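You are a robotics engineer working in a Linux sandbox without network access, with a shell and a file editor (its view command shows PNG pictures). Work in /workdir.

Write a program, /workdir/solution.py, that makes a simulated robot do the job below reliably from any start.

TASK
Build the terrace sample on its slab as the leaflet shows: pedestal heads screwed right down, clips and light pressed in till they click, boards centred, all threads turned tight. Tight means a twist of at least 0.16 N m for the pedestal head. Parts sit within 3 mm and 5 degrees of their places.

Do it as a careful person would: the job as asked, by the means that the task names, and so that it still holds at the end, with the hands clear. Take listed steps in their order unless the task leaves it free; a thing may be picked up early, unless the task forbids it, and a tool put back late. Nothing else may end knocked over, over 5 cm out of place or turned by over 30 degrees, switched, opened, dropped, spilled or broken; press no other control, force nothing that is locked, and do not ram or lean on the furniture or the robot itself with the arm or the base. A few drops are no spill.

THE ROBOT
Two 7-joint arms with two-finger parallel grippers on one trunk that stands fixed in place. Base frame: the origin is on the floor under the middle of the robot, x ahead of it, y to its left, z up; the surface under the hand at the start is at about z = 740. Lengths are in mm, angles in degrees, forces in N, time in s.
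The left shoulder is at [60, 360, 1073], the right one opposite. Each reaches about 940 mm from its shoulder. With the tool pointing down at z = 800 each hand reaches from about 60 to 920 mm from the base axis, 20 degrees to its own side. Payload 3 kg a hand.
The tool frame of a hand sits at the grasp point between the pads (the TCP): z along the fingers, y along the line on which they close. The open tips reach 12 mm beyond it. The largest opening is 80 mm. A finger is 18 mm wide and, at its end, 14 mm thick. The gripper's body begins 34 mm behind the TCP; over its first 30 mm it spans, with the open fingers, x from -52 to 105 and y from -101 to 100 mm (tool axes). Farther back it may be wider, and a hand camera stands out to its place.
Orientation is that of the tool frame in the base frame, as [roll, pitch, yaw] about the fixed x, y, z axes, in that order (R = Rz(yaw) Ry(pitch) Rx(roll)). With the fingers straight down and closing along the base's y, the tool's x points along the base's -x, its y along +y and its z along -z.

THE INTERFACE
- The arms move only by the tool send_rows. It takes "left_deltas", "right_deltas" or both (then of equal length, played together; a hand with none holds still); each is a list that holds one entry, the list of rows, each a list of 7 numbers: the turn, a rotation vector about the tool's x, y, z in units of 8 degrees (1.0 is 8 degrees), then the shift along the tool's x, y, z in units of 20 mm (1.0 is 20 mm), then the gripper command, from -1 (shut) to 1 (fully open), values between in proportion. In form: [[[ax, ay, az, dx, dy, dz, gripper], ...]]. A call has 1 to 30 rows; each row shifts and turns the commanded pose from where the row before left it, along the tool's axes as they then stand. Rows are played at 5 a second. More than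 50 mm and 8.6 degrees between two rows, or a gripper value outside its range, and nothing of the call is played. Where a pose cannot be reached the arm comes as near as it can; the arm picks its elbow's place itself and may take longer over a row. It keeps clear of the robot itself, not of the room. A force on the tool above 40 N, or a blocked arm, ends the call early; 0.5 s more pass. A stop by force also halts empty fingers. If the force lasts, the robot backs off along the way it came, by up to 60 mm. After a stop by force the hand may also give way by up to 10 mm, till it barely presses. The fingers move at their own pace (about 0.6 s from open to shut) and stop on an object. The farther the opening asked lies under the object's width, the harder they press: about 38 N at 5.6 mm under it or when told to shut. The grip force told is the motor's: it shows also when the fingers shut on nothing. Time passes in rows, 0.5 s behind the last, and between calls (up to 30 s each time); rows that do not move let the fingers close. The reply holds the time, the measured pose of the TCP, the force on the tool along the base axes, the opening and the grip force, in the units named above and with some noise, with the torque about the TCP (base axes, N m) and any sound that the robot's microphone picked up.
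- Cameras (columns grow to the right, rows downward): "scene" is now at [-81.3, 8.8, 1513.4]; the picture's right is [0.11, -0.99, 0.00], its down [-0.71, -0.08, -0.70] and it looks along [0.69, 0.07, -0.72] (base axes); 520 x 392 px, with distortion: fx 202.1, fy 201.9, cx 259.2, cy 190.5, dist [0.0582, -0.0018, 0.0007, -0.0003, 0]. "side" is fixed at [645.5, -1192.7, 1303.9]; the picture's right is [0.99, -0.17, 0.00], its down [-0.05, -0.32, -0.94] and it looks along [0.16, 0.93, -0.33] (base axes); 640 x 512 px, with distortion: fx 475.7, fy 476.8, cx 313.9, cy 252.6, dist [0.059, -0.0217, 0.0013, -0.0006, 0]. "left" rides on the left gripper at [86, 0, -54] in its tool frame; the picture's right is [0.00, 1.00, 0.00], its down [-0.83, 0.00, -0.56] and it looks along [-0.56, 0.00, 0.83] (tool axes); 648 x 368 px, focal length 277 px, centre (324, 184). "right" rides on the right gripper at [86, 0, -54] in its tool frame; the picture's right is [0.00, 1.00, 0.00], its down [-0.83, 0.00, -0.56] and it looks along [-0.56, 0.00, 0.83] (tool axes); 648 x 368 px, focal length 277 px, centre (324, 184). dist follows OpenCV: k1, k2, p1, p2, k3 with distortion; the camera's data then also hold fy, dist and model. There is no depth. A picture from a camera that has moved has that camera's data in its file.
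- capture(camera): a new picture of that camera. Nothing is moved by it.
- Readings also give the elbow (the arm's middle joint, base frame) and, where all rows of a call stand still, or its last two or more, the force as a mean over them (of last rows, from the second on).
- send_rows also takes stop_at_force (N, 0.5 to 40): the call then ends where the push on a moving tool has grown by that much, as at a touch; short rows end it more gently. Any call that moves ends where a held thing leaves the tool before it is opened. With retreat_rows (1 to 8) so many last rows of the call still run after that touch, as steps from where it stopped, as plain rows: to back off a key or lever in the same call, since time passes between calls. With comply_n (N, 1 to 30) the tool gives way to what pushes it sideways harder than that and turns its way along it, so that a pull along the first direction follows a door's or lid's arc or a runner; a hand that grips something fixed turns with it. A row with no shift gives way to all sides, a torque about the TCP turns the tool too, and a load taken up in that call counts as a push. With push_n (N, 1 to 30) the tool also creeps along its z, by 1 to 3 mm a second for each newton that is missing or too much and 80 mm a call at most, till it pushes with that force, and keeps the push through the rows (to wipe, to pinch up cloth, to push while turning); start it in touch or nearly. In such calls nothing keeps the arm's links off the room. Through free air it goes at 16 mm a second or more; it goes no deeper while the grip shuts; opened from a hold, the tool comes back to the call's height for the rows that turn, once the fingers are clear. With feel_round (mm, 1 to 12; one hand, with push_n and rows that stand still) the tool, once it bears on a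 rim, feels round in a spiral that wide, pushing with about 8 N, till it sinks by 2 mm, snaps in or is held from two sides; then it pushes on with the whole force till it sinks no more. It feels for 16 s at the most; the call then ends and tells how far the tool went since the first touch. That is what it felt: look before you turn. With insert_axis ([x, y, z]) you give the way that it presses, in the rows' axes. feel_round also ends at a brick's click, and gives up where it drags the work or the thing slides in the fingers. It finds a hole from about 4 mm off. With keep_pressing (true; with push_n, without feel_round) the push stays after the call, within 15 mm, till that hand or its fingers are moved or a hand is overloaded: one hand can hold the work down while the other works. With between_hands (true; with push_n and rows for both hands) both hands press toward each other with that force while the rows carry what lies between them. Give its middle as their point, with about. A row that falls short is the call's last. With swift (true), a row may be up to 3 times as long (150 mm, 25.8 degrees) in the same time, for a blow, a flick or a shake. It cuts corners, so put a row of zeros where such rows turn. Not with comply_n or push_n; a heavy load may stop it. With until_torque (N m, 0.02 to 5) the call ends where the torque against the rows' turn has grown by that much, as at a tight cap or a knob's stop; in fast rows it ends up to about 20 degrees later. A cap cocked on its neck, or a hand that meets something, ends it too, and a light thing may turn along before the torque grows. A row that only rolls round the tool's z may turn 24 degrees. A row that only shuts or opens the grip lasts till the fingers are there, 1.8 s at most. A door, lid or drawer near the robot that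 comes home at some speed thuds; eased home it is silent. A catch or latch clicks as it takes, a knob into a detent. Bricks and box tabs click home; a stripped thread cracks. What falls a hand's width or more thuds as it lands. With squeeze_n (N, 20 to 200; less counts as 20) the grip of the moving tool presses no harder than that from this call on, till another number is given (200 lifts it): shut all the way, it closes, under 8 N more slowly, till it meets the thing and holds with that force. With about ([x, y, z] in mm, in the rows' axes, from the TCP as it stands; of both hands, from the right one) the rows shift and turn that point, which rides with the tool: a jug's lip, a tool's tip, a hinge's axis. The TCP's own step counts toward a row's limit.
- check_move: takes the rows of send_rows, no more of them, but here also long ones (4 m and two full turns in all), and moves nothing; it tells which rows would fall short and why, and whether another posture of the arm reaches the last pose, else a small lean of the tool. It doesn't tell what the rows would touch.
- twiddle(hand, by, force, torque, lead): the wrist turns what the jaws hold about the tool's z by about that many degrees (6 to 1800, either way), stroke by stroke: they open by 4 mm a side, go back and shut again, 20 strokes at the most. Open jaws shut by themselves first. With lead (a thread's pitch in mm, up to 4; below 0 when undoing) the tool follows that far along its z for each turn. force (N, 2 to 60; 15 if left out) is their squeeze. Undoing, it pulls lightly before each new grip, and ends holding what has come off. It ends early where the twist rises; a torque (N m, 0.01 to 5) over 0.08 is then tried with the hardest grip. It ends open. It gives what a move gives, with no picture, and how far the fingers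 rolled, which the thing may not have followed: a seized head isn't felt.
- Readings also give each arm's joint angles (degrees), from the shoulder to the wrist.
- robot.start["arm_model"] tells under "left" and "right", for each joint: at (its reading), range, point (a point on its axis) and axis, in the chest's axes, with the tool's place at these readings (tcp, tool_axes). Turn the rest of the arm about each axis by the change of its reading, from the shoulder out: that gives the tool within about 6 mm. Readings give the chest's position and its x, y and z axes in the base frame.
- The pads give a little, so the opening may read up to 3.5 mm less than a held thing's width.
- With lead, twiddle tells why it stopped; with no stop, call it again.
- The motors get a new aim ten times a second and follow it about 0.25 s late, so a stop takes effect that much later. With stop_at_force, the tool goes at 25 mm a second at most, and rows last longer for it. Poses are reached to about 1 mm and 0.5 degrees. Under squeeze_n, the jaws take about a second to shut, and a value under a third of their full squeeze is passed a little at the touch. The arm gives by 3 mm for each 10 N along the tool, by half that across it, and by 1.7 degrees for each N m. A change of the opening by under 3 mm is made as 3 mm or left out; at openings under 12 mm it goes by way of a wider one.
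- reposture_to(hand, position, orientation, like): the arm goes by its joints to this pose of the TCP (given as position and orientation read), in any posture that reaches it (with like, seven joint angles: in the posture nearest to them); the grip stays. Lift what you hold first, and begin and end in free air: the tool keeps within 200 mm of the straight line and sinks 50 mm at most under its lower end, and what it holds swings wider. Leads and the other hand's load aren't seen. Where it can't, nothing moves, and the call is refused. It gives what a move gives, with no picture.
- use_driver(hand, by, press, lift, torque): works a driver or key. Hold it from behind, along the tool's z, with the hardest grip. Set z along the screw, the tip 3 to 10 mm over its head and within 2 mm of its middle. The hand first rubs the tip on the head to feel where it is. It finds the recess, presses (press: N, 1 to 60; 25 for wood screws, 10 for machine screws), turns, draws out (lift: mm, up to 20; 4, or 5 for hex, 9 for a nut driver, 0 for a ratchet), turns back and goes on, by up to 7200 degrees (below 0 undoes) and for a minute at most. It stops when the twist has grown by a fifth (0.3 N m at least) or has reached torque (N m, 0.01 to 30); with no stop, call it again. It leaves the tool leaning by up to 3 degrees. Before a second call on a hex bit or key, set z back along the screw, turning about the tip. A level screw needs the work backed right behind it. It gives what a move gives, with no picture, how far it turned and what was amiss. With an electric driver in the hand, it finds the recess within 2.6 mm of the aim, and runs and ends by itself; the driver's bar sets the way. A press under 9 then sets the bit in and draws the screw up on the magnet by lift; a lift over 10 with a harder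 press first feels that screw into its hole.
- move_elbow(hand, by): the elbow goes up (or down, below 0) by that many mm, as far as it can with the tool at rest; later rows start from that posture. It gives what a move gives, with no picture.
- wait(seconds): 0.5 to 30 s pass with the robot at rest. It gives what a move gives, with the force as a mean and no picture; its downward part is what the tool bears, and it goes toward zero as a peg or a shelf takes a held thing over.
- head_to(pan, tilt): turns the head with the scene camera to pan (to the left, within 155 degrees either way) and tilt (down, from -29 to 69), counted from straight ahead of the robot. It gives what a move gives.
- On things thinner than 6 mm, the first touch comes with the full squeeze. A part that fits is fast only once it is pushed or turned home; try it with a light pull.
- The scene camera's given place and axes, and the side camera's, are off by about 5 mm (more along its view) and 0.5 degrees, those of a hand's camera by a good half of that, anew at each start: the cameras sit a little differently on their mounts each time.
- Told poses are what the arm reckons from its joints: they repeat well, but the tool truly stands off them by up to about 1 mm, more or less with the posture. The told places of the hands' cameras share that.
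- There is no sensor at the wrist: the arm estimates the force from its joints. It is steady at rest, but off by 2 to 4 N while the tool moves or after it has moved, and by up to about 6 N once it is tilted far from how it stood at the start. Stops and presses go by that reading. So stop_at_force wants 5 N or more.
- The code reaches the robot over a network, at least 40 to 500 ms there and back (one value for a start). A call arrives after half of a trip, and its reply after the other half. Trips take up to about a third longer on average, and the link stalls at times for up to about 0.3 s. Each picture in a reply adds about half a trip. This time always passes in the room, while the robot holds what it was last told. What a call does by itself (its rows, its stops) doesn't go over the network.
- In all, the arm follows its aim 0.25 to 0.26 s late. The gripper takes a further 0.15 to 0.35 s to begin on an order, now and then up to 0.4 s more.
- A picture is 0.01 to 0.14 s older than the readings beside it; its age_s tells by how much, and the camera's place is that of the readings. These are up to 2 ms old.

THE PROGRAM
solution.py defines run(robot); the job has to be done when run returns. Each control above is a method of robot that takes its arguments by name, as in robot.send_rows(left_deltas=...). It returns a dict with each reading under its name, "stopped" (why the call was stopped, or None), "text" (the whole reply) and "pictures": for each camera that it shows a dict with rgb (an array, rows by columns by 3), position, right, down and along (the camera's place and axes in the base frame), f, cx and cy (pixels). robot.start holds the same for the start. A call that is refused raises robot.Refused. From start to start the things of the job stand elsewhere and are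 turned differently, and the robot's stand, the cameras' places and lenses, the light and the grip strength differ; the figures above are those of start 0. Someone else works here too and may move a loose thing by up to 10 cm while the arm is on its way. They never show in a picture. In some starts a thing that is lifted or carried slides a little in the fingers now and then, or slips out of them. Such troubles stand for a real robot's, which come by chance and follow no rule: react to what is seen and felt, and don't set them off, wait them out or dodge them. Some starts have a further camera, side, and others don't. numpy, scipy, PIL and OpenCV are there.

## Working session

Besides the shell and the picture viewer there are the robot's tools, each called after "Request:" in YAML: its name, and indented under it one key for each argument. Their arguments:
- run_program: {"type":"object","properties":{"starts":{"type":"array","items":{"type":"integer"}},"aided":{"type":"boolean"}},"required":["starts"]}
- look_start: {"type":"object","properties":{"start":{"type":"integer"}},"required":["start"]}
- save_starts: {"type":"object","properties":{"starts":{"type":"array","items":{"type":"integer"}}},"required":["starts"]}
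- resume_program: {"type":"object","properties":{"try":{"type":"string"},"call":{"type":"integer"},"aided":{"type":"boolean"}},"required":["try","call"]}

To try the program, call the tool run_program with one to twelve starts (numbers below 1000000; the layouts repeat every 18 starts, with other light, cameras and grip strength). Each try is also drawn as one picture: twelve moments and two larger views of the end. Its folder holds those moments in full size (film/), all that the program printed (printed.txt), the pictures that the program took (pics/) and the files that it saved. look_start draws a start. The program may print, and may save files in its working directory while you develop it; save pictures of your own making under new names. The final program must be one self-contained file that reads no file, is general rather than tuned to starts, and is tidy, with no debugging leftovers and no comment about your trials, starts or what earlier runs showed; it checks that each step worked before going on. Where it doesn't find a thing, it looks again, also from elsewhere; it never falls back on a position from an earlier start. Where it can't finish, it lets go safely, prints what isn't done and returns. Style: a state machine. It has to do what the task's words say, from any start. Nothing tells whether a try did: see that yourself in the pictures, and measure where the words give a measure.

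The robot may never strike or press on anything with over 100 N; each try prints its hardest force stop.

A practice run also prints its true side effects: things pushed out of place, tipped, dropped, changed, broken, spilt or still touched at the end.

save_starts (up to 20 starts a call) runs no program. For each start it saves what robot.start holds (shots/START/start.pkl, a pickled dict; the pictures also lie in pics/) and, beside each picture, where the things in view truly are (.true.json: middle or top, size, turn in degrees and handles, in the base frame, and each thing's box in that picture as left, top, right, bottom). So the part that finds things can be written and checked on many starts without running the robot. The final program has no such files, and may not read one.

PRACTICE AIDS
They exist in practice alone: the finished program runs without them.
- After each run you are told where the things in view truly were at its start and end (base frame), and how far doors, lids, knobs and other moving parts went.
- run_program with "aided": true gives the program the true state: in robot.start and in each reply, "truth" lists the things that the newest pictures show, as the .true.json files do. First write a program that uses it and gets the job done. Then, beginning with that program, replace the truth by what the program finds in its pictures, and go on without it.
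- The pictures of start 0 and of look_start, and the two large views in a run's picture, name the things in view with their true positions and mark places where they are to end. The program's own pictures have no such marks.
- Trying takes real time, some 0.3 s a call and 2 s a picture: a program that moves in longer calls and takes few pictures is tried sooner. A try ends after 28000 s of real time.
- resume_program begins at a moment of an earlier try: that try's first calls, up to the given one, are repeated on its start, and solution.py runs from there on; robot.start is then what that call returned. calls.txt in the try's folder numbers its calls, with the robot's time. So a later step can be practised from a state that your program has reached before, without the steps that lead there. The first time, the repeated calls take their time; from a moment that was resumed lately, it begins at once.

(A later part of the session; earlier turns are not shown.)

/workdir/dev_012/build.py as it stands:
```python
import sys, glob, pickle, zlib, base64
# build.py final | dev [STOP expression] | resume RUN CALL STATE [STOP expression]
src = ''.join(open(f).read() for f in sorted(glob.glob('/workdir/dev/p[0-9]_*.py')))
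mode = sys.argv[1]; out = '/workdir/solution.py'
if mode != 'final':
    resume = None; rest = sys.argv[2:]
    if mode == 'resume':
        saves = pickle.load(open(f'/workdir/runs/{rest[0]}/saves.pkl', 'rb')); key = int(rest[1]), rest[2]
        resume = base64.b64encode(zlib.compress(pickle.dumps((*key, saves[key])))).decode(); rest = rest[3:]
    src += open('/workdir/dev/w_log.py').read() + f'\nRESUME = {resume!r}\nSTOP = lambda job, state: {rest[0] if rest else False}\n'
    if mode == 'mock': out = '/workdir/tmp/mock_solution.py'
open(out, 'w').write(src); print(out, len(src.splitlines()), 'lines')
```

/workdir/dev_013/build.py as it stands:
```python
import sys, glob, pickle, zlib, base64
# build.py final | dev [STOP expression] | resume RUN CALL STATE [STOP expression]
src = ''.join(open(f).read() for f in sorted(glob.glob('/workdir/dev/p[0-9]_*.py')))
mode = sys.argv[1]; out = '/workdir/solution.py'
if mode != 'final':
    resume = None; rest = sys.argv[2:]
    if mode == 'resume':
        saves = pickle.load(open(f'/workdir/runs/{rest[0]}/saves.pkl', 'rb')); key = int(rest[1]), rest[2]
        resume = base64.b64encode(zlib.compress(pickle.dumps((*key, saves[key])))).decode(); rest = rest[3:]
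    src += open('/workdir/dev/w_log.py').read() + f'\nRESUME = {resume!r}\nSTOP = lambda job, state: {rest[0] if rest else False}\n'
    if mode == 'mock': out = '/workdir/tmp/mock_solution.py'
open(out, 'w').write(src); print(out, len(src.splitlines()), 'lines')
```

```bash
cd /workdir && ls && wc -l dev/p*.py && cat dev/build.py
```

```text
dev
dev_012
dev_013
dev_021
dev_026
dev_030
dev_039
dev_041
dev_046
pics
runs
shots
solution.py
solution_036.py
solution_039.py
solution_041.py
solution_046.py
start0
tmp
   86 dev/p1_geometry.py
  233 dev/p2_parts.py
  310 dev/p3_vision.py
  197 dev/p4_arms.py
  280 dev/p5_world.py
  800 dev/p6_job.py
   14 dev/picload.py
 1920 total
import os, sys, glob, pickle, zlib, base64
# build.py final | dev [STOP expression] | resume RUN CALL STATE [STOP expression]
src = ''.join(open(f).read() for f in sorted(glob.glob('/workdir/dev/p[0-9]_*.py')))
mode = sys.argv[1]; out = '/workdir/solution.py'
if mode != 'final':
    resume = None; rest = sys.argv[2:]
    if mode == 'resume':
        saves = pickle.load(open(f'/workdir/runs/{rest[0]}/saves.pkl', 'rb')); key = int(rest[1]), rest[2]
        resume = base64.b64encode(zlib.compress(pickle.dumps((*key, saves[key])))).decode(); rest = rest[3:]
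    src += open('/workdir/dev/w_log.py').read() + f'\nDROPS = {os.environ.get("DROPS", "{}")}\nRESUME = {resume!r}\nSTOP = lambda job, state: {rest[0] if rest else False}\n'
    if mode == 'mock': out = '/workdir/tmp/mock_solution.py'
open(out, 'w').write(src); print(out, len(src.splitlines()), 'lines')
```

```bash
cd /workdir && cat dev/p1_geometry.py dev/p2_parts.py
```

```text
"""Builds the terrace sample on its slab: heads, pads, joists, clips, boards and light, in the leaflet's order.

The hand cameras find each thing by its colour and fit its outline. The state machine (Job, at the end of the file) takes
every part through SIGHT, GRASP, CARRY, LOWER, then SCREW or PRESS where it needs that, and CHECK. Whatever goes wrong leads
to RECOVER, from where the part is sought and taken anew.
"""
import itertools
import math
from collections import Counter
from contextlib import suppress
from dataclasses import dataclass
from enum import Enum, auto
from functools import cached_property

import cv2
import numpy as np
from scipy.spatial.transform import Rotation

# ---------------------------------------------------------------- poses (4 x 4 matrices; mm and degrees)

UP = np.array([0.0, 0.0, 1.0])
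DOWN = np.diag([-1.0, 1.0, -1.0])      # fingers straight down, camera on the robot's side


def pose(p=(0, 0, 0), axes=None):
    T = np.eye(4)
    T[:3, 3] = p
    if axes is not None:
        T[:3, :3] = axes
    return T


def shift(x=0.0, y=0.0, z=0.0):
    return pose((x, y, z))


def turn(axis, degrees):
    """Rotation matrix about 'x', 'y', 'z' or a vector."""
    axis = np.eye(3)["xyz".index(axis)] if isinstance(axis, str) else unit(axis)
    return Rotation.from_rotvec(axis * degrees, degrees=True).as_matrix()


def spin(axis, degrees):
    return pose(axes=turn(axis, degrees))


def twist(x):
    """The pose of a shift x[:3] and a rotation vector x[3:]."""
    return pose(x[:3], Rotation.from_rotvec(np.array(x[3:], float), degrees=True).as_matrix())


def rotation_vector(axes):
    return Rotation.from_matrix(axes).as_rotvec(degrees=True)


def inverse(T):
    return pose(-T[:3, :3].T @ T[:3, 3], T[:3, :3].T)


def apply(T, points):
    return np.asarray(points, float) @ T[:3, :3].T + T[:3, 3]


def norm(v):
    return float(np.linalg.norm(v))


def unit(v):
    return np.asarray(v, float) / max(norm(v), 1e-9)


def wrap(degrees, period=360.0):
    return (degrees + period / 2) % period - period / 2


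def heading(v):
    return math.degrees(math.atan2(v[1], v[0]))


def tilt(T):
    """The angle between a part's own z and the vertical."""
    return math.degrees(math.acos(np.clip(T[2, 2], -1, 1)))


def flat(x, y, z, yaw=0.0):
    return pose((x, y, z), turn("z", yaw))


# ---------------------------------------------------------------- shapes (own frame: z up from the underside, x lengthwise)

@dataclass(frozen=True, eq=False)
class Solid:
    """A convex piece, as points on its skin. Its outline is sought by its colour; with none it only hides things."""
    points: np.ndarray
    colour: str = None
    mark: bool = False      # its top face serves to spot the part

    @cached_property
    def top(self):
        return self.points[:, 2].max()


def lathe(colour, *profile, at=(0, 0), mark=False):
    """A round piece from (radius, height) pairs."""
    angles = np.linspace(0, 2 * np.pi, 40, endpoint=False)
    radius, top = profile[-1]
    rings = [np.column_stack([at[0] + r * np.cos(angles), at[1] + r * np.sin(angles), np.full(40, z)])
             for r, z in (*profile, (radius / 2, top))]
    return Solid(np.vstack(rings), colour, mark)


def block(colour, xs, ys, zs, mark=False):
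    grids = [np.linspace(low, high, math.ceil(abs(high - low) / 6) + 1) for low, high in (xs, ys)]
    return Solid(np.stack(np.meshgrid(*grids, zs), -1).reshape(-1, 3), colour, mark)


@dataclass(frozen=True)
class Hold:
    """A way to hold a part: the fingertips' height over its underside, the tool's lean, and how little it is liked."""
    height: float
    roll: float = 0.0
    pitch: float = 0.0
    cost: float = 0.0
    depth: float = 5.0      # how far the fingers reach past the part's upright axis

    @property
    def axes(self):
        return turn("x", self.roll) @ turn("y", self.pitch) @ DOWN

    def tool(self, opening):
        corners = [(x, y * (opening / 2 + FINGER), TIP) for x in (-9, 9) for y in (-1, 1)]
        lowest = (np.array(corners) @ self.axes.T)[:, 2].min()
        return pose((*((self.depth - TIP) * self.axes[:2, 2]), self.height - lowest), self.axes)


class CrossHold(Hold):
    """A hold for a round part that has fallen over. Its height is where the fingers cross the part's axis."""

    def tool(self, opening):
        return pose(self.height * UP + (self.depth - TIP) * self.axes[:, 2], self.axes)


class StemHold(Hold):
    """A hold by the stem of a part that stands upside down, from which the other hand takes it over."""

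    def tool(self, opening):
        return spin("x", 180) @ super().tool(opening)


def leaning(height, *pitches):
    return [Hold(height, 0, side * pitch, pitch) for pitch in pitches for side in ((1, -1) if pitch else (1,))]


def crosswise(height, depth, *pitches, rolls=(0,)):
    return [CrossHold(height, roll, side * pitch, pitch / 2 + abs(roll), depth)
            for pitch in pitches for roll in rolls for side in (1, -1)]


@dataclass(frozen=True, eq=False)
class Kind:
    name: str
    solids: list
    period: float           # the turn that maps it onto itself; 0 if it is round
    width: float = 0.0      # between the jaws
    opening: float = 0.0    # of the jaws as they come down round it
    holds: list = ()
    entry: float = 0.0      # how far over its place it first meets what guides it
    rest: float = 0.0       # how far over its place it may come to rest by itself
    drop: float = 0.0       # from how high it may be let go where the fingers can't follow it down
    stem: float = 0.0       # the width of its stem, if it has one that is pressed home till it clicks
    proof: float = 0.5      # the share of its outline that a picture has to show for it to count as seen
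    spare_holds: list = ()  # further holds, for when it has fallen over
    tilts: tuple = ()       # at which it can then be laid down to be taken anew

    @cached_property
    def skin(self):
        return np.vstack([solid.points for solid in self.solids])

    @cached_property
    def size(self):
        """Half its length, half its width, and its height."""
        return self.skin.max(0)

    @property
    def colour(self):
        return next(solid.colour for solid in self.solids if solid.mark)

    @property
    def turns(self):
        return np.arange(0, 360, self.period or 15)


FINGER = 14.5       # a fingertip's thickness
TIP = 12.0          # how far the tips reach beyond the TCP
TABLE_Z = 740.0
TABLE_X = (500.0, 950.0)    # the part of the table that the hands can work on
SLAB_TOP, HOLDER_TOP = 15.0, 12.0
STUDS = [(88, 80), (88, -80), (-88, 80), (-88, -80)]
BOARD_SOLID = Solid(np.vstack([block(None, (-120, 120), (-width, width), zs).points
                               for width, zs in ((29, (0, 19.8)), (28, (20.8,)))]), "wood", mark=True)
BOARD_HOLDS = [Hold(8), Hold(13, cost=3), Hold(8, 0, 12, 15), Hold(8, 0, -12, 15)]
STEM_HOLDS = [StemHold(1.2, 0, pitch, 60 + abs(pitch), 3) for pitch in (0, 15, -15)]

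SLAB = Kind("slab", period=360, solids=[
    block(None, (-135, 135), (-135, 135), (0, SLAB_TOP)),
    block("green", (-128.5, -111.5), (-32.5, 32.5), (SLAB_TOP + 0.1,), mark=True),
    *(lathe("dark", (38, 15), (38, 19), at=at, mark=True) for at in STUDS),
    *(lathe("dark", (20.5, 19), (20.5, 37.5), at=at) for at in STUDS),
    *(lathe("yellow", (14, 38), (14, 51), (12, 53), at=at) for at in STUDS)])
HOLDER = Kind("holder", period=180, solids=[block("tan", (-101, 101), (-42.5, 42.5), (0, HOLDER_TOP), mark=True)])
HEAD = Kind("head", period=0, width=50, opening=62, holds=leaning(12, 0, 12, 24), entry=16, rest=12, proof=0.62, solids=[
    lathe("dark", (20.5, 0), (20.5, 19.5)),
    lathe("dark", (25.8, 19.5), (25.8, 25.3), (24.8, 26.3), mark=True),
    lathe("dark", (4, 26.3), (4, 49), (1.5, 53))],
    spare_holds=crosswise(23, 5, 36, 48, 75, 105), tilts=(75,))
PAD = Kind("pad", period=0, width=39, opening=54, holds=leaning(2, 0, 10, 20), entry=27, rest=9, proof=0.75, solids=[
    lathe("red", (20.8, 0), (20.8, 8), mark=True)],
    spare_holds=crosswise(6, 5, 45))
JOIST = Kind("joist", period=180, width=36, opening=46, entry=19, rest=5, proof=0.62, solids=[
    block(None, (-102, 102), (-18, 18), (0, 24)),
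    *(block("strip", (-101, 101), (11 * side, 16 * side), (24.1,), mark=True) for side in (-1, 1)),
    *(lathe("hole", (4.7, 24.1), at=(x, 0)) for x in (-88, -66, 0, 66, 88))],
    # Leaning across the joist gains reach and keeps the gripper's body off the leaflet behind it.
    holds=[Hold(10, cost=45)] + [Hold(height, side * roll, pitch, roll + abs(pitch))
                                 for roll, height in ((14, 2.2), (18, 1.2)) for side in (1, -1) for pitch in (0, 12, -12)])
CLIP = Kind("clip", period=0, width=17, opening=30, holds=leaning(2, 0, 12, 24), entry=8, rest=2, stem=8, proof=0.8,
            solids=[lathe("blue", (2, -8), (4, -6), (4, -0.5)),
                    lathe("blue", (8.9, 0), (8.9, 10), (7, 12), mark=True)],
            spare_holds=(crosswise(5.5, 1.5, 50) + crosswise(5, 5, 90) + STEM_HOLDS
                         + crosswise(3, 4, 70, 90, 110, rolls=(-60, -30, 30, 60, 90))),
            tilts=(90,))
BOARD = Kind("board", period=180, width=57.6, opening=63.5, holds=BOARD_HOLDS, entry=12, drop=9.5, solids=[BOARD_SOLID])
DRILLED = Kind("drilled board", period=180, width=57.6, opening=63.5, holds=BOARD_HOLDS, entry=12, drop=9.5, solids=[
    BOARD_SOLID, lathe("hole", (8.5, 20.9))])
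BORE = Kind("bore", period=0, solids=DRILLED.solids[1:])
LIGHT = Kind("light", period=0, width=30.5, opening=45, holds=leaning(2, 0, 12, 24), entry=12, rest=2, stem=16,
             solids=[lathe(None, (8, -12), (8, -0.5)),
                     lathe(None, (16.5, 0), (16.5, 8)),
                     lathe("steel", (16.5, 8), (14, 10.7)),
                     lathe("lens", (12.15, 10.8), mark=True)],
             spare_holds=crosswise(7, 5, 45) + crosswise(4, 5, 70) + STEM_HOLDS, tilts=(55,))
TOUCH_POINT = Kind("touch point", period=0, solids=[], holds=leaning(2, 0, 15, 25, 35, 45))
BOARDS = (BOARD, DRILLED)
LOOSE_KINDS = (HOLDER, HEAD, PAD, JOIST, BOARD, DRILLED, CLIP, LIGHT)
FINGER_BOXES = slice(8)     # the fingers among the gripper's boxes


def gripper_boxes(opening):
    """The gripper in its tool frame, as (x, y, z) ranges; the fingers come first."""
    inner = opening / 2
    fingers = [((-10, 10), sorted((side * (inner + near), side * (inner + far))), zs) for side in (-1, 1)
               for near, far, zs in ((0, FINGER, (-5, TIP)), (3, 17.5, (-9, -5)), (4, 21, (-14, -9)), (7, 27, (-34, -14)))]
    body = [((-24, 24), (-102, 102), (-64, -34)), ((-34, 34), (-102, 102), (-120, -64)),
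            ((-52, -22), (-17, 17), (-80, -42)), ((22, 108), (-10, 10), (-120, -62)), ((76, 108), (-16, 16), (-76, -41))]
    wrist = ((-50, 50), (-50, 50), (-260, -120))
    return np.array([*fingers, *body, wrist], float)


class Part:
    """A thing in the room. Its pose is kept relative to what bears it (the slab, a hand), if anything does."""

    def __init__(self, kind, place):
        self.kind, self.bearer, self.local = kind, None, place
        self.misses = []        # the holds with which it couldn't be taken or placed
        self.bumps = []         # where the fingertips met something beside it

    @property
    def pose(self):
        return self.local if self.bearer is None else self.bearer.pose @ self.local

    @pose.setter
    def pose(self, place):
        self.local = place if self.bearer is None else inverse(self.bearer.pose) @ place

    @property
    def at(self):
        return self.pose[:3, 3]

    def pass_to(self, bearer):
        place = self.pose
        self.bearer = bearer
        self.pose = place

    @property
    def skin(self):
        return apply(self.pose, self.kind.skin)

    @property
    def middle(self):
        return apply(self.pose, (0, 0, self.kind.size[2] / 2))

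    @property
    def fallen(self):
        return tilt(self.pose) > 2.5

    def covers(self, points, margin=0.0):
        """Which of the points lie straight over or under the part, if it is upright."""
        x, y = abs(apply(inverse(self.pose), points)[..., :2]).T
        length, width = self.kind.size[:2] + margin
        return (x < length) & (y < width) if self.kind.period else np.hypot(x, y) < length


@dataclass(eq=False)
class Seat:
    """A place of the sample, given relative to the slab or to the part in another seat."""
    kind: Kind
    local: np.ndarray
    on: "Seat" = None
    part: Part = None


def leaflet_steps():
    """The sample's seats in the leaflet's order. The middle board comes last, as its neighbours hinder the fingers."""
    heads = [Seat(HEAD, flat(x, y, 37.7)) for x, y in STUDS]
    pads = [Seat(PAD, shift(z=26.1), head) for head in heads]
    joists = [Seat(JOIST, flat(0, y, 71.7)) for y in (80, -80)]
    clips = [Seat(CLIP, shift(x, 0, 24), joist) for joist in joists for x in (66, 0, -66)]
    boards = [Seat(kind, flat(x, 0, 95.7, 90)) for kind, x in ((BOARD, 66), (BOARD, -66), (DRILLED, 0))]
    return heads + pads + joists + clips + boards + [Seat(LIGHT, shift(z=20.8), boards[-1])]
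```

```bash
cd /workdir && cat dev/p4_arms.py
```

```text
# ---------------------------------------------------------------- arms

WRIST_BEHIND, WRIST_ASIDE = 207.0, 88.0     # the wrist's centre, from the TCP
WRIST_REACH = 713.0                         # how far from the shoulder that centre can be
WRIST_SWING = 145.0                         # how far the last joint may turn either way from the middle of its range
STEEPEST = 52.0                             # how far the tool may lean
WOUND_UP = 65.0                             # how far the upper arm may be turned about itself
TOUCH = 7.0                                 # N: the force at which a guarded move ends


class Trouble(Exception):
    """Something didn't go as the present step needs it to. The weight tells as how many setbacks it counts."""

    def __init__(self, text, weight=1):
        super().__init__(text)
        self.weight = weight


class Link:
    """The robot, with its newest readings."""

    def __init__(self, robot):
        self.robot, self.reading = robot, robot.start
        self.snaps = 0      # how many clicks were heard

    def call(self, control, **arguments):
        try:
            self.reading = getattr(self.robot, control)(**arguments)
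        except self.robot.Refused as refusal:
            raise Trouble(f"{control} was refused: {refusal}")

    def send(self, **arguments):
        self.call("send_rows", **arguments)
        self.snaps += any(line.startswith("heard") and ("snap" in line or "click" in line)
                          for line in self.reading["text"].splitlines())
        return self.reading["stopped"]


class Arm:
    """One arm with its gripper and camera. `aim` is the pose last commanded, `pose` the one measured."""

    def __init__(self, link, side):
        self.link, self.side = link, side
        start = link.reading
        self.sign = 1 if side == "left" else -1
        self.shoulder = np.add(start["chest position"], start["arm_model"][side]["point"][0])
        self.aim, self.opening = self.pose, self.width
        self.camera_seat = inverse(self.pose) @ Shot(start["pictures"][side]).told
        self.mount = np.eye(4)      # the camera's true place relative to its told one
        self.load = None
        self.free_force = np.zeros(3)       # the force read before the last approach

    def read(self, name):
        return np.array(self.link.reading[f"{self.side}_{name}"], float)

    @property
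    def pose(self):
        return pose(self.read("position"), Rotation.from_euler("xyz", self.read("orientation"), degrees=True).as_matrix())

    @property
    def width(self):
        return float(self.read("width"))

    @property
    def holds_load(self):
        return self.load is not None and self.width > (self.load.kind.stem or self.load.kind.width) / 2

    def bearing(self, point):
        return heading(np.asarray(point)[:2] - self.shoulder[:2])

    def middle_yaw(self, point):
        """The tool's yaw at which the last joint stands in the middle of its range."""
        return self.bearing(point) - 45 * self.sign

    def angles(self, tool):
        """The tool's yaw, counted so that the last joint can follow it, and its lean as a rotation vector."""
        axis = np.cross(-UP, tool[:3, 2])
        lean = unit(axis) * math.degrees(math.atan2(norm(axis), -tool[2, 2]))
        yaw = heading(twist([0, 0, 0, *-lean])[:3, :3] @ tool[:3, 1]) - 90
        middle = self.middle_yaw(tool[:3, 3])
        return middle + wrap(yaw - middle), lean

    def swing(self, tool):
        return self.angles(tool)[0] - self.middle_yaw(tool[:3, 3])

    def spare_reach(self, tool):
        """By how many mm the pose lies within the arm's reach."""
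        if abs(self.swing(tool)) > WRIST_SWING:
            return -math.inf
        x, y, z = apply(inverse(tool), self.shoulder)
        return WRIST_REACH - math.hypot(math.hypot(x, y) - WRIST_ASIDE, z + WRIST_BEHIND)

    def line(self, start, goal, step):
        """Poses along the straight way between two poses, a row apart."""
        (yaw, lean), (goal_yaw, goal_lean) = self.angles(start), self.angles(goal)
        way = goal[:3, 3] - start[:3, 3]
        rows = max(1, math.ceil(max(norm(way) / step, (abs(goal_yaw - yaw) + norm(goal_lean - lean)) / 8.4)))
        return [twist([*(start[:3, 3] + t * way), *(lean + t * (goal_lean - lean))])
                @ pose(axes=turn("z", yaw + t * (goal_yaw - yaw)) @ DOWN) for t in np.arange(1, rows + 1) / rows]

    def rows(self, poses):
        """The rows that lead through these poses; the aim moves on to the last."""
        rows = []
        for goal in poses:
            step = inverse(self.aim) @ goal
            rows.append([*rotation_vector(step[:3, :3]) / 8, *step[:3, 3] / 20, min(1.0, self.opening / 40 - 1)])
            self.aim = goal
        return [np.round(rows, 6).tolist()]

    def play(self, poses, **options):
        """Go through the poses. Tells whether the force or torque named in the options ended the move."""
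        for first in range(0, len(poses), 30):
            way = unit((poses[-1] - [self.aim, *poses][-2])[:3, 3])
            stopped = self.link.send(**{f"{self.side}_deltas": self.rows(poses[first:first + 30])}, **options)
            if stopped and "row's line" in stopped:
                self.aim = pose(way * (way @ (self.pose - self.aim)[:3, 3])) @ self.aim
            elif stopped or "out of reach" in self.link.reading["text"]:
                self.aim = self.pose
            if self.load and not self.holds_load:
                raise Trouble(f"the {self.load.kind.name} left the fingers")
            if stopped and "asked" in stopped:
                return True
            if stopped:
                raise Trouble(f"the {self.side} arm was stopped: {stopped}", weight=4 if "limit" in stopped else 1)
        return False

    def move(self, *goals, step=45.0, rest=0, **options):
        """Go straight from goal to goal, with a pause at each corner."""
        poses = [self.aim]
        for goal in goals:
            if not np.allclose(goal, poses[-1], atol=0.02):
                poses += self.line(poses[-1], goal, step) + [goal]
        return self.play(poses[1:-1] + [goals[-1]] * rest, **options)

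    def approach(self, near, goal, step):
        """Go to near, and feel on to the goal, less what the hand lags sideways. Tells whether it met something."""
        for _ in range(3):
            self.move(near, step=25, rest=1)
            lag = (near - self.pose)[:3, 3]
            if norm(lag) < 2.5 and norm(rotation_vector((inverse(self.pose) @ near)[:3, :3])) < 1.2:
                break
            self.aim = self.pose
        else:
            raise Trouble(f"the {self.side} hand doesn't get to its place")
        self.free_force = self.read("force")
        way = unit((goal - near)[:3, 3])
        aside = pose(0.8 * (lag - way * (lag @ way)))
        return self.play(self.line(aside @ near, aside @ goal, step), stop_at_force=TOUCH)

    def wriggle(self):
        """Lead the load round in a small circle, turning it to and fro, so that it slips off a rim that it stands on."""
        load, aim = self.aim @ self.load.local, shift(z=-1) @ self.aim
        angles = np.radians(np.arange(0, 450, 45))
        self.play([load @ flat(1.5 * math.cos(angle), 1.5 * math.sin(angle), 0, 1.2 * math.cos(angle)) @ inverse(load) @ aim
                   for angle in angles] + [aim])

    def roll(self, degrees, advance=0.0, **options):
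        """Turn about the tool's z, and advance along it meanwhile."""
        rows = max(1, math.ceil(abs(degrees) / 22.5))
        return self.play([self.aim @ pose((0, 0, share * advance), turn("z", share * degrees))
                          for share in np.arange(1, rows + 1) / rows], **options)

    def unwind(self):
        """Take the plain posture, with the elbow on top. Where that is refused, the arm stays as it is."""
        plain = [-self.sign * self.bearing(self.aim[:3, 3]), 0, 0, 135, 0, 45, float(self.read("joint angles")[6])]
        with suppress(Trouble):
            self.link.call("move_elbow", hand=self.side, by=100)
        with suppress(Trouble):
            self.link.call("reposture_to", hand=self.side, position=self.read("position").tolist(),
                           orientation=self.read("orientation").tolist(), like=plain)
        self.aim = self.pose

    def grip(self, opening, squeeze=200):
        self.opening = opening
        self.play([self.aim], squeeze_n=squeeze)

    def shoot(self, picture=None):
        shot = Shot(picture or self.link.robot.capture(camera=self.side)["pictures"][self.side], self.mount)
        fingers = [block(None, xs, ys, -zs) for xs, ys, zs in gripper_boxes(self.width)[FINGER_BOXES]]
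        shot.fingers = [(fingers, shot.told @ inverse(self.camera_seat) @ pose(axes=DOWN))]
        return shot

    def view(self, point, distance, axes):
        """The pose from which the camera looks at a point, leaning outward as far as the reach asks for, or None."""
        outward = turn("z", self.bearing(point)) @ (0, -1, 0)
        for lean in range(0, 40, 5):
            leaning_axes = turn(outward, lean) @ axes
            tool = pose(point - leaning_axes @ (CAMERA + distance * SIGHT), leaning_axes)
            if self.spare_reach(tool) > 0:
                return tool
        return None

    def facing(self, point, yaw=0.0, lean=0.0):
        """Tool axes with the camera on the shoulder's side of the point (or turned by yaw), leaning outward."""
        return turn("z", self.bearing(point)) @ turn("y", -lean) @ turn("z", yaw) @ DOWN
```

```bash
cd /workdir && cat dev/p5_world.py
```

```text
# ---------------------------------------------------------------- what is where

class World:
    """The slab, the parts seen so far and the room between them."""

    def __init__(self):
        self.slab = self.slab_home = None
        self.parts = []
        self.table = TABLE_Z

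    def loose(self, *kinds):
        return [part for part in self.parts if part.kind in kinds and part.bearer is None]

    @property
    def mounted(self):
        return [part for part in self.parts if part.bearer is self.slab]

    def obstacles(self, *but):
        """Points on all things that are not in a hand."""
        return np.vstack([np.zeros((0, 3))] + [part.skin for part in self.parts
                                               if part not in but and not isinstance(part.bearer, Arm)])

    def room(self, tool, opening, obstacles):
        """The least distance between the gripper and anything that it could meet on its way down to that pose."""
        boxes = gripper_boxes(opening)
        lowest = lowest_point(tool, opening)
        if lowest < self.table + 0.9 or self.meets_leaflet(tool, boxes):
            return -math.inf
        near = obstacles[(obstacles[:, 2] > lowest - 0.9) & (np.hypot(*(obstacles - tool[:3, 3])[:, :2].T) < 240)]
        points = apply(inverse(tool), near)[:, None]
        outside = np.maximum(boxes[..., 0] - points, points - boxes[..., 1])
        return float((np.linalg.norm(np.maximum(outside, 0), axis=2) + np.minimum(outside.max(2), 0)).min(initial=100))

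    def meets_leaflet(self, tool, boxes):
        """Whether the gripper is in the space of the leaflet, which leans back behind the place where the slab stood."""
        if self.slab_home is None:
            return False
        corners = apply(tool, [corner for box in boxes[FINGER_BOXES.stop:] for corner in itertools.product(*box)])
        x, y, z = (corners - self.slab_home[:3, 3]).T
        return bool(((x > 165 + 0.58 * z) & (abs(y) < 225)).any())

    def ceiling(self, start, goal):
        """The height of the tallest thing that a hand passes between two points."""
        points, way = self.obstacles(), (goal - start)[:2]
        along = np.clip((points - start)[:, :2] @ way / max(way @ way, 1e-6), 0, 1)
        near = np.linalg.norm((points - start)[:, :2] - along[:, None] * way, axis=1) < 140
        return points[near, 2].max(initial=self.table + HEAD.size[2])

    def track(self, shot):
        """Bring the slab's pose up to date, if possible without the boards, which slide. Tells if it was seen."""
        riders = [part for part in self.mounted if part.kind not in (*BOARDS, LIGHT)]
        self.slab.pose = shift(z=self.table - self.slab.at[2]) @ self.slab.pose
        result = fit([shot], self.slab, self.parts, (4, 4, 0.6, 0, 0, 1.2), 8, riders)
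        if not result.good and any(part.kind in BOARDS and isinstance(part.bearer, Arm) for part in self.parts):
            result = fit([shot], self.slab, self.parts, (4, 2, 0.6, 0, 0, 1.2), 8, self.mounted)    # little else shows
        if not result.good:
            for place in spot(shot, SLAB, self.table)[:2]:
                before, self.slab.pose = self.slab.pose, place
                result = fit([shot], self.slab, self.parts, (6, 6, 0.6, 0, 0, 2), 10, riders)
                self.slab.pose = before
                if result.good and result.count > 60:
                    break
            else:
                return False
        self.slab.pose = result.pose
        return True

    def refit(self, shot, part, reach=8):
        """Fit a part that lies flat. A joist's holes repeat, so it is tried at several places along its length."""
        slack = (5, 5, 0.2, 0, 0, 2.5 if part.kind.period else 0)
        tries = [Part(part.kind, part.pose @ shift(x)) for x in ((0, -7, 7, -14, 14) if part.kind is JOIST else (0,))]
        others = [other for other in self.parts if other is not part]
        return max((fit([shot], trial, others, slack, reach) for trial in tries), key=lambda result: result.score)

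    def refine(self, shot, part):
        """Take up the play that a mounted joist or board has on its guides."""
        if part.kind.period:
            riders = [other for other in self.mounted if other.kind.stem and part.kind in (JOIST, DRILLED)
                      and abs(other.at[2] - part.at[2] - part.kind.size[2]) < 3 and part.covers(other.at)]
            result = fit([shot], part, self.parts, (0.7 if part.kind is JOIST else 2, 0.7, 0, 0, 0, 0.4), 5, riders)
            if result.good:
                change = result.pose @ inverse(part.pose)
                for member in (part, *riders):
                    member.pose = change @ member.pose

    def find_over(self, shot, part, place):
        """Fit a part at its place, or else as far over it as it may have come to rest."""
        others = [other for other in self.parts if other is not part]
        slack = (5 if part.kind in BOARDS else 2, 2, 0.4, 0, 0, 1.5 if part.kind.period else 0)
        results = []
        for rise in np.arange(0, part.kind.entry + 1, 3):
            results.append(fit([shot], Part(part.kind, shift(z=rise) @ place), others, slack, 10))
            if results[-1].good and norm(misplacement(part.kind, shift(z=rise) @ place, results[-1].pose)) < 2.2:
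                return results[-1]
        return max(results, key=lambda result: result.score)

    def fit_in_hand(self, shot, part):
        """Where a held part is: as it was grasped, unless the picture shows that it has slid or rolled in the fingers."""
        others = [other for other in self.parts if other is not part]
        rolls, slack = [0], (0.7, 0.4, 1.2, 0.3, 0.5, 0)
        if part.kind is JOIST:
            roll = rotation_vector((part.local @ pose(axes=DOWN))[:3, :3])[0]
            rolls, slack = [0, 0.4 * roll, 0.8 * roll], (1.5, 1.5, 2, 5, 2, 0.7)
        elif part.kind.period:
            slack = (0.5, 0.5, 1.5, 1, 2, 0.5)
        best = None
        for slide in (0, 3, 6, 9, 12):
            for roll in rolls:
                place = shift(z=-slide) @ part.pose @ shift(z=17) @ spin("x", roll) @ shift(z=-17)
                result = fit([shot], Part(part.kind, place), others, slack, 14)
                if best is None or result.share > best.share + 0.03:
                    best = result
            if best.share > 0.8:
                break
        return best.pose if best.share > 0.45 else part.pose

    def review(self, shot, parts):
        """Bring loose parts up to date from a picture, and forget those that should show in it but don't."""
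        for part in (part for part in parts if not part.fallen):
            result = self.refit(shot, part)
            if result.good:
                part.pose = result.pose
            elif result.expected >= 20 and result.share < 0.35:
                self.parts.remove(part)

    def board_kind(self, shot, board):
        return DRILLED if fit([shot], Part(BORE, board.pose), [], (2, 2, 0, 0, 0, 0), 3).share > 0.6 else BOARD

    def runs_through(self, shot, board):
        """Whether a picture from too close to show a board's ends has wood all along the board."""
        lines = [[(x, y, BOARD.size[2]) for x in range(-110, 111, 2) if abs(x) > 12] for y in (-14, 0, 14)]
        return (1 - shot.sample(shot.mask("wood"), apply(board.pose, lines), outside=1).max(0)).sum() <= 5

    def shows_groove(self, shot, board):
        """Whether a held board is upside down: the groove along its underside is darker than the wood beside it."""
        ys = np.arange(-24, 25)
        grid = [[(x, y, BOARD.size[2]) for y in ys] for x in range(-70, 71, 4) if abs(x) > 12]
        light = shot.sample(shot.rgb.mean(2), apply(board.pose, grid), outside=0)
        across = light[light.all(1)].sum(0)
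        return across[abs(ys) <= 8].mean() < 0.93 * across[abs(ys) >= 12].mean()

    def settle(self, shot, kind, place):
        """Where a thing spotted on the table truly is, if the line of sight meets the slab or the holder first."""
        top = place[:3, 3] + UP * max(solid.top for solid in kind.solids if solid.mark)
        ray = shot.camera[:3, 3] - top
        for base in self.loose(SLAB, HOLDER):
            raised = place[:3, 3] + ray / ray[2] * (SLAB_TOP if base.kind is SLAB else HOLDER_TOP)
            if base.covers(raised):
                return pose(raised, place[:3, :3])
        return place

    def scan(self, shot, *kinds):
        """Add the upright parts of these kinds that a picture shows."""
        for kind in dict.fromkeys(BOARD if kind is DRILLED else kind for kind in kinds):
            trials = [Part(kind, self.settle(shot, kind, place)) for place in spot(shot, kind, self.table)]
            results = [self.refit(shot, trial, 10 if kind is BOARD else 7) for trial in trials]
            for result in sorted((result for result in results if result.convincing), key=lambda result: -result.score):
                part, points = Part(kind, result.pose), self.obstacles()
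                taken = part.covers(points[points[:, 2] > part.at[2] + 3], -3).any()
                if not taken and not (kind.stem and part.at[2] < self.table + 5):
                    part.kind = self.board_kind(shot, part) if kind is BOARD else kind
                    self.parts.append(part)

    def guesses(self, shots, part, reach):
        """How a part that isn't among the known ones may lie, near where it is thought to be."""
        if len(shots) < 2:
            return []
        maps = [evidence(shot, part.kind.colour, self.parts, self.table) for shot in shots]
        places = guess_poses(shots, maps, part.kind, np.append(part.middle[:2], self.table), reach)
        return [Part(part.kind, place) for place in places]

    def stray(self, shots, part):
        """The pose of such a part from close pictures, or None if it isn't there."""
        kind = part.kind
        slack = (4, 4, 4, 8, 8, 3 if kind.period else 0)
        guesses = self.guesses(shots, part, 70)[:20 if kind.period else 60]
        results = [fit(shots, guess, self.parts, slack, 7) for guess in guesses]
        results = [result for result in results if Part(kind, result.pose).skin[:, 2].min() > self.table - 4]
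        if not results:
            return None
        place = max(results, key=Fit.support).pose
        shifts = (0, -7, 7, -14, 14, -22, 22) if kind.period else (0,)
        result = max((fit(shots, Part(kind, place @ shift(x)), self.parts, slack, 7) for x in shifts), key=Fit.support)
        if not result.convincing:
            return None
        x, _, z, at = result.pose[:3].T
        if tilt(result.pose) < 10:
            level = fit(shots, Part(kind, flat(*at, heading(x))), self.parts, (*slack[:3], 0, 0, slack[5]), 7)
            if level.score > result.score - 0.15:
                return level.pose
        return result.pose if kind.period else pose(at, turn("z", heading(z)) @ turn("y", tilt(result.pose)))


def slid_toward(kind, place, actual):
    """A board's place, slid along its clips toward where the board is: that much is set right later by a push."""
    return place @ shift(np.clip((inverse(place) @ actual)[0, 3], -45, 45)) if kind in BOARDS else place


def misplacement(kind, place, actual):
    """How far a part is off its place, in that place's axes."""
    return (inverse(slid_toward(kind, place, actual)) @ actual)[:3, 3]


def lowest_point(tool, opening, boxes=slice(None)):
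    return float(((gripper_boxes(opening)[boxes] * tool[2, :3, None]).min(2).sum(1)).min() + tool[2, 3])


@dataclass
class Plan:
    """Who takes which part how, and where it goes: to its seat, or to a resting place on the way."""
    cost: float
    arm: Arm
    part: Part
    hold: Hold
    turn: float
    resting_place: np.ndarray = None
    setbacks: int = 0       # how often it went wrong with the part in the hand
    fast: bool = False      # the part was felt to get tight or heard to click

    @property
    def tool(self):
        return self.part.pose @ spin("z", self.turn) @ self.hold.tool(self.part.kind.opening)

    @property
    def by_stem(self):
        return self.hold in STEM_HOLDS

    def room(self, world, aside=0.0):
        return world.room(self.tool @ shift(y=aside), self.part.kind.opening, world.obstacles(self.part))

    def centred_tool(self, world):
        """The tool's pose for the grasp, shifted so that a finger in a narrow gap has like room on both sides."""
        spare = (self.part.kind.opening - self.part.kind.width) / 2
        aside = max((0, 0.8, -0.8, 1.6, -1.6), key=lambda aside: min(self.room(world, aside), spare - abs(aside)))
        return self.tool @ shift(y=aside)


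def best_turn(world, arm, kind, place, tool_on_part, obstacles, placing=False, leeway=0.0):
    """Of the turns that leave a part at that place as it is, the one that suits the hand: (cost, turn, rise).

    The rise is how far over its place the part has to be let go, as the fingers can't follow it down.
    """
    options = [(math.inf, 0.0, 0.0)]
    under = -lowest_point(tool_on_part, kind.opening, FINGER_BOXES)
    rises = {0, kind.drop, (under + 1.2) * (under > 0.5)} if placing else {0}
    floor = apply(place, kind.skin)[:, 2].min() + 0.7 - leeway / 2 if tilt(place) > 2.5 else -math.inf
    for angle in kind.turns:
        for rise in rises:
            tool = shift(z=rise) @ place @ spin("z", angle) @ tool_on_part
            if tilt(tool) < 180 - STEEPEST - leeway or lowest_point(tool, kind.opening, FINGER_BOXES) < floor:
                continue
            spare, swing = arm.spare_reach(tool), arm.swing(tool)
            if spare < -leeway or abs(swing) > WRIST_SWING - 12 + leeway:
                continue
            room = world.room(tool, kind.opening, obstacles)
            if room > -1 - leeway / 2:
                cost = 3 * max(0, 8 - room) + 0.5 * max(0, 15 - spare) + 0.04 * abs(swing - 25 * arm.sign) + rise
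                options.append((cost, angle, rise))
    return min(options)


def best_plan(world, arms, parts, goal):
    """The cheapest way to bring one of the parts to the goal with one hand, or None."""
    plans = []
    for part in parts:
        kind, obstacles = part.kind, world.obstacles(part)
        for arm in arms:
            for hold in sorted([*kind.holds, *kind.spare_holds * part.fallen], key=lambda hold: hold.cost):
                if plans and hold.cost > min(plan.cost for plan in plans):
                    break
                tool = hold.tool(kind.opening)
                taking, angle, _ = best_turn(world, arm, kind, part.pose, tool, np.vstack([obstacles, *part.bumps]))
                if taking < math.inf:
                    placing = 0 if hold in STEM_HOLDS else best_turn(world, arm, kind, goal, tool, obstacles, True)[0]
                    penalty = 15 * (len(part.misses) + part.misses.count(hold))
                    if placing < math.inf:
                        plans.append(Plan(hold.cost + taking + placing + penalty, arm, part, hold, angle))
    return min(plans, key=lambda plan: plan.cost, default=None)
```

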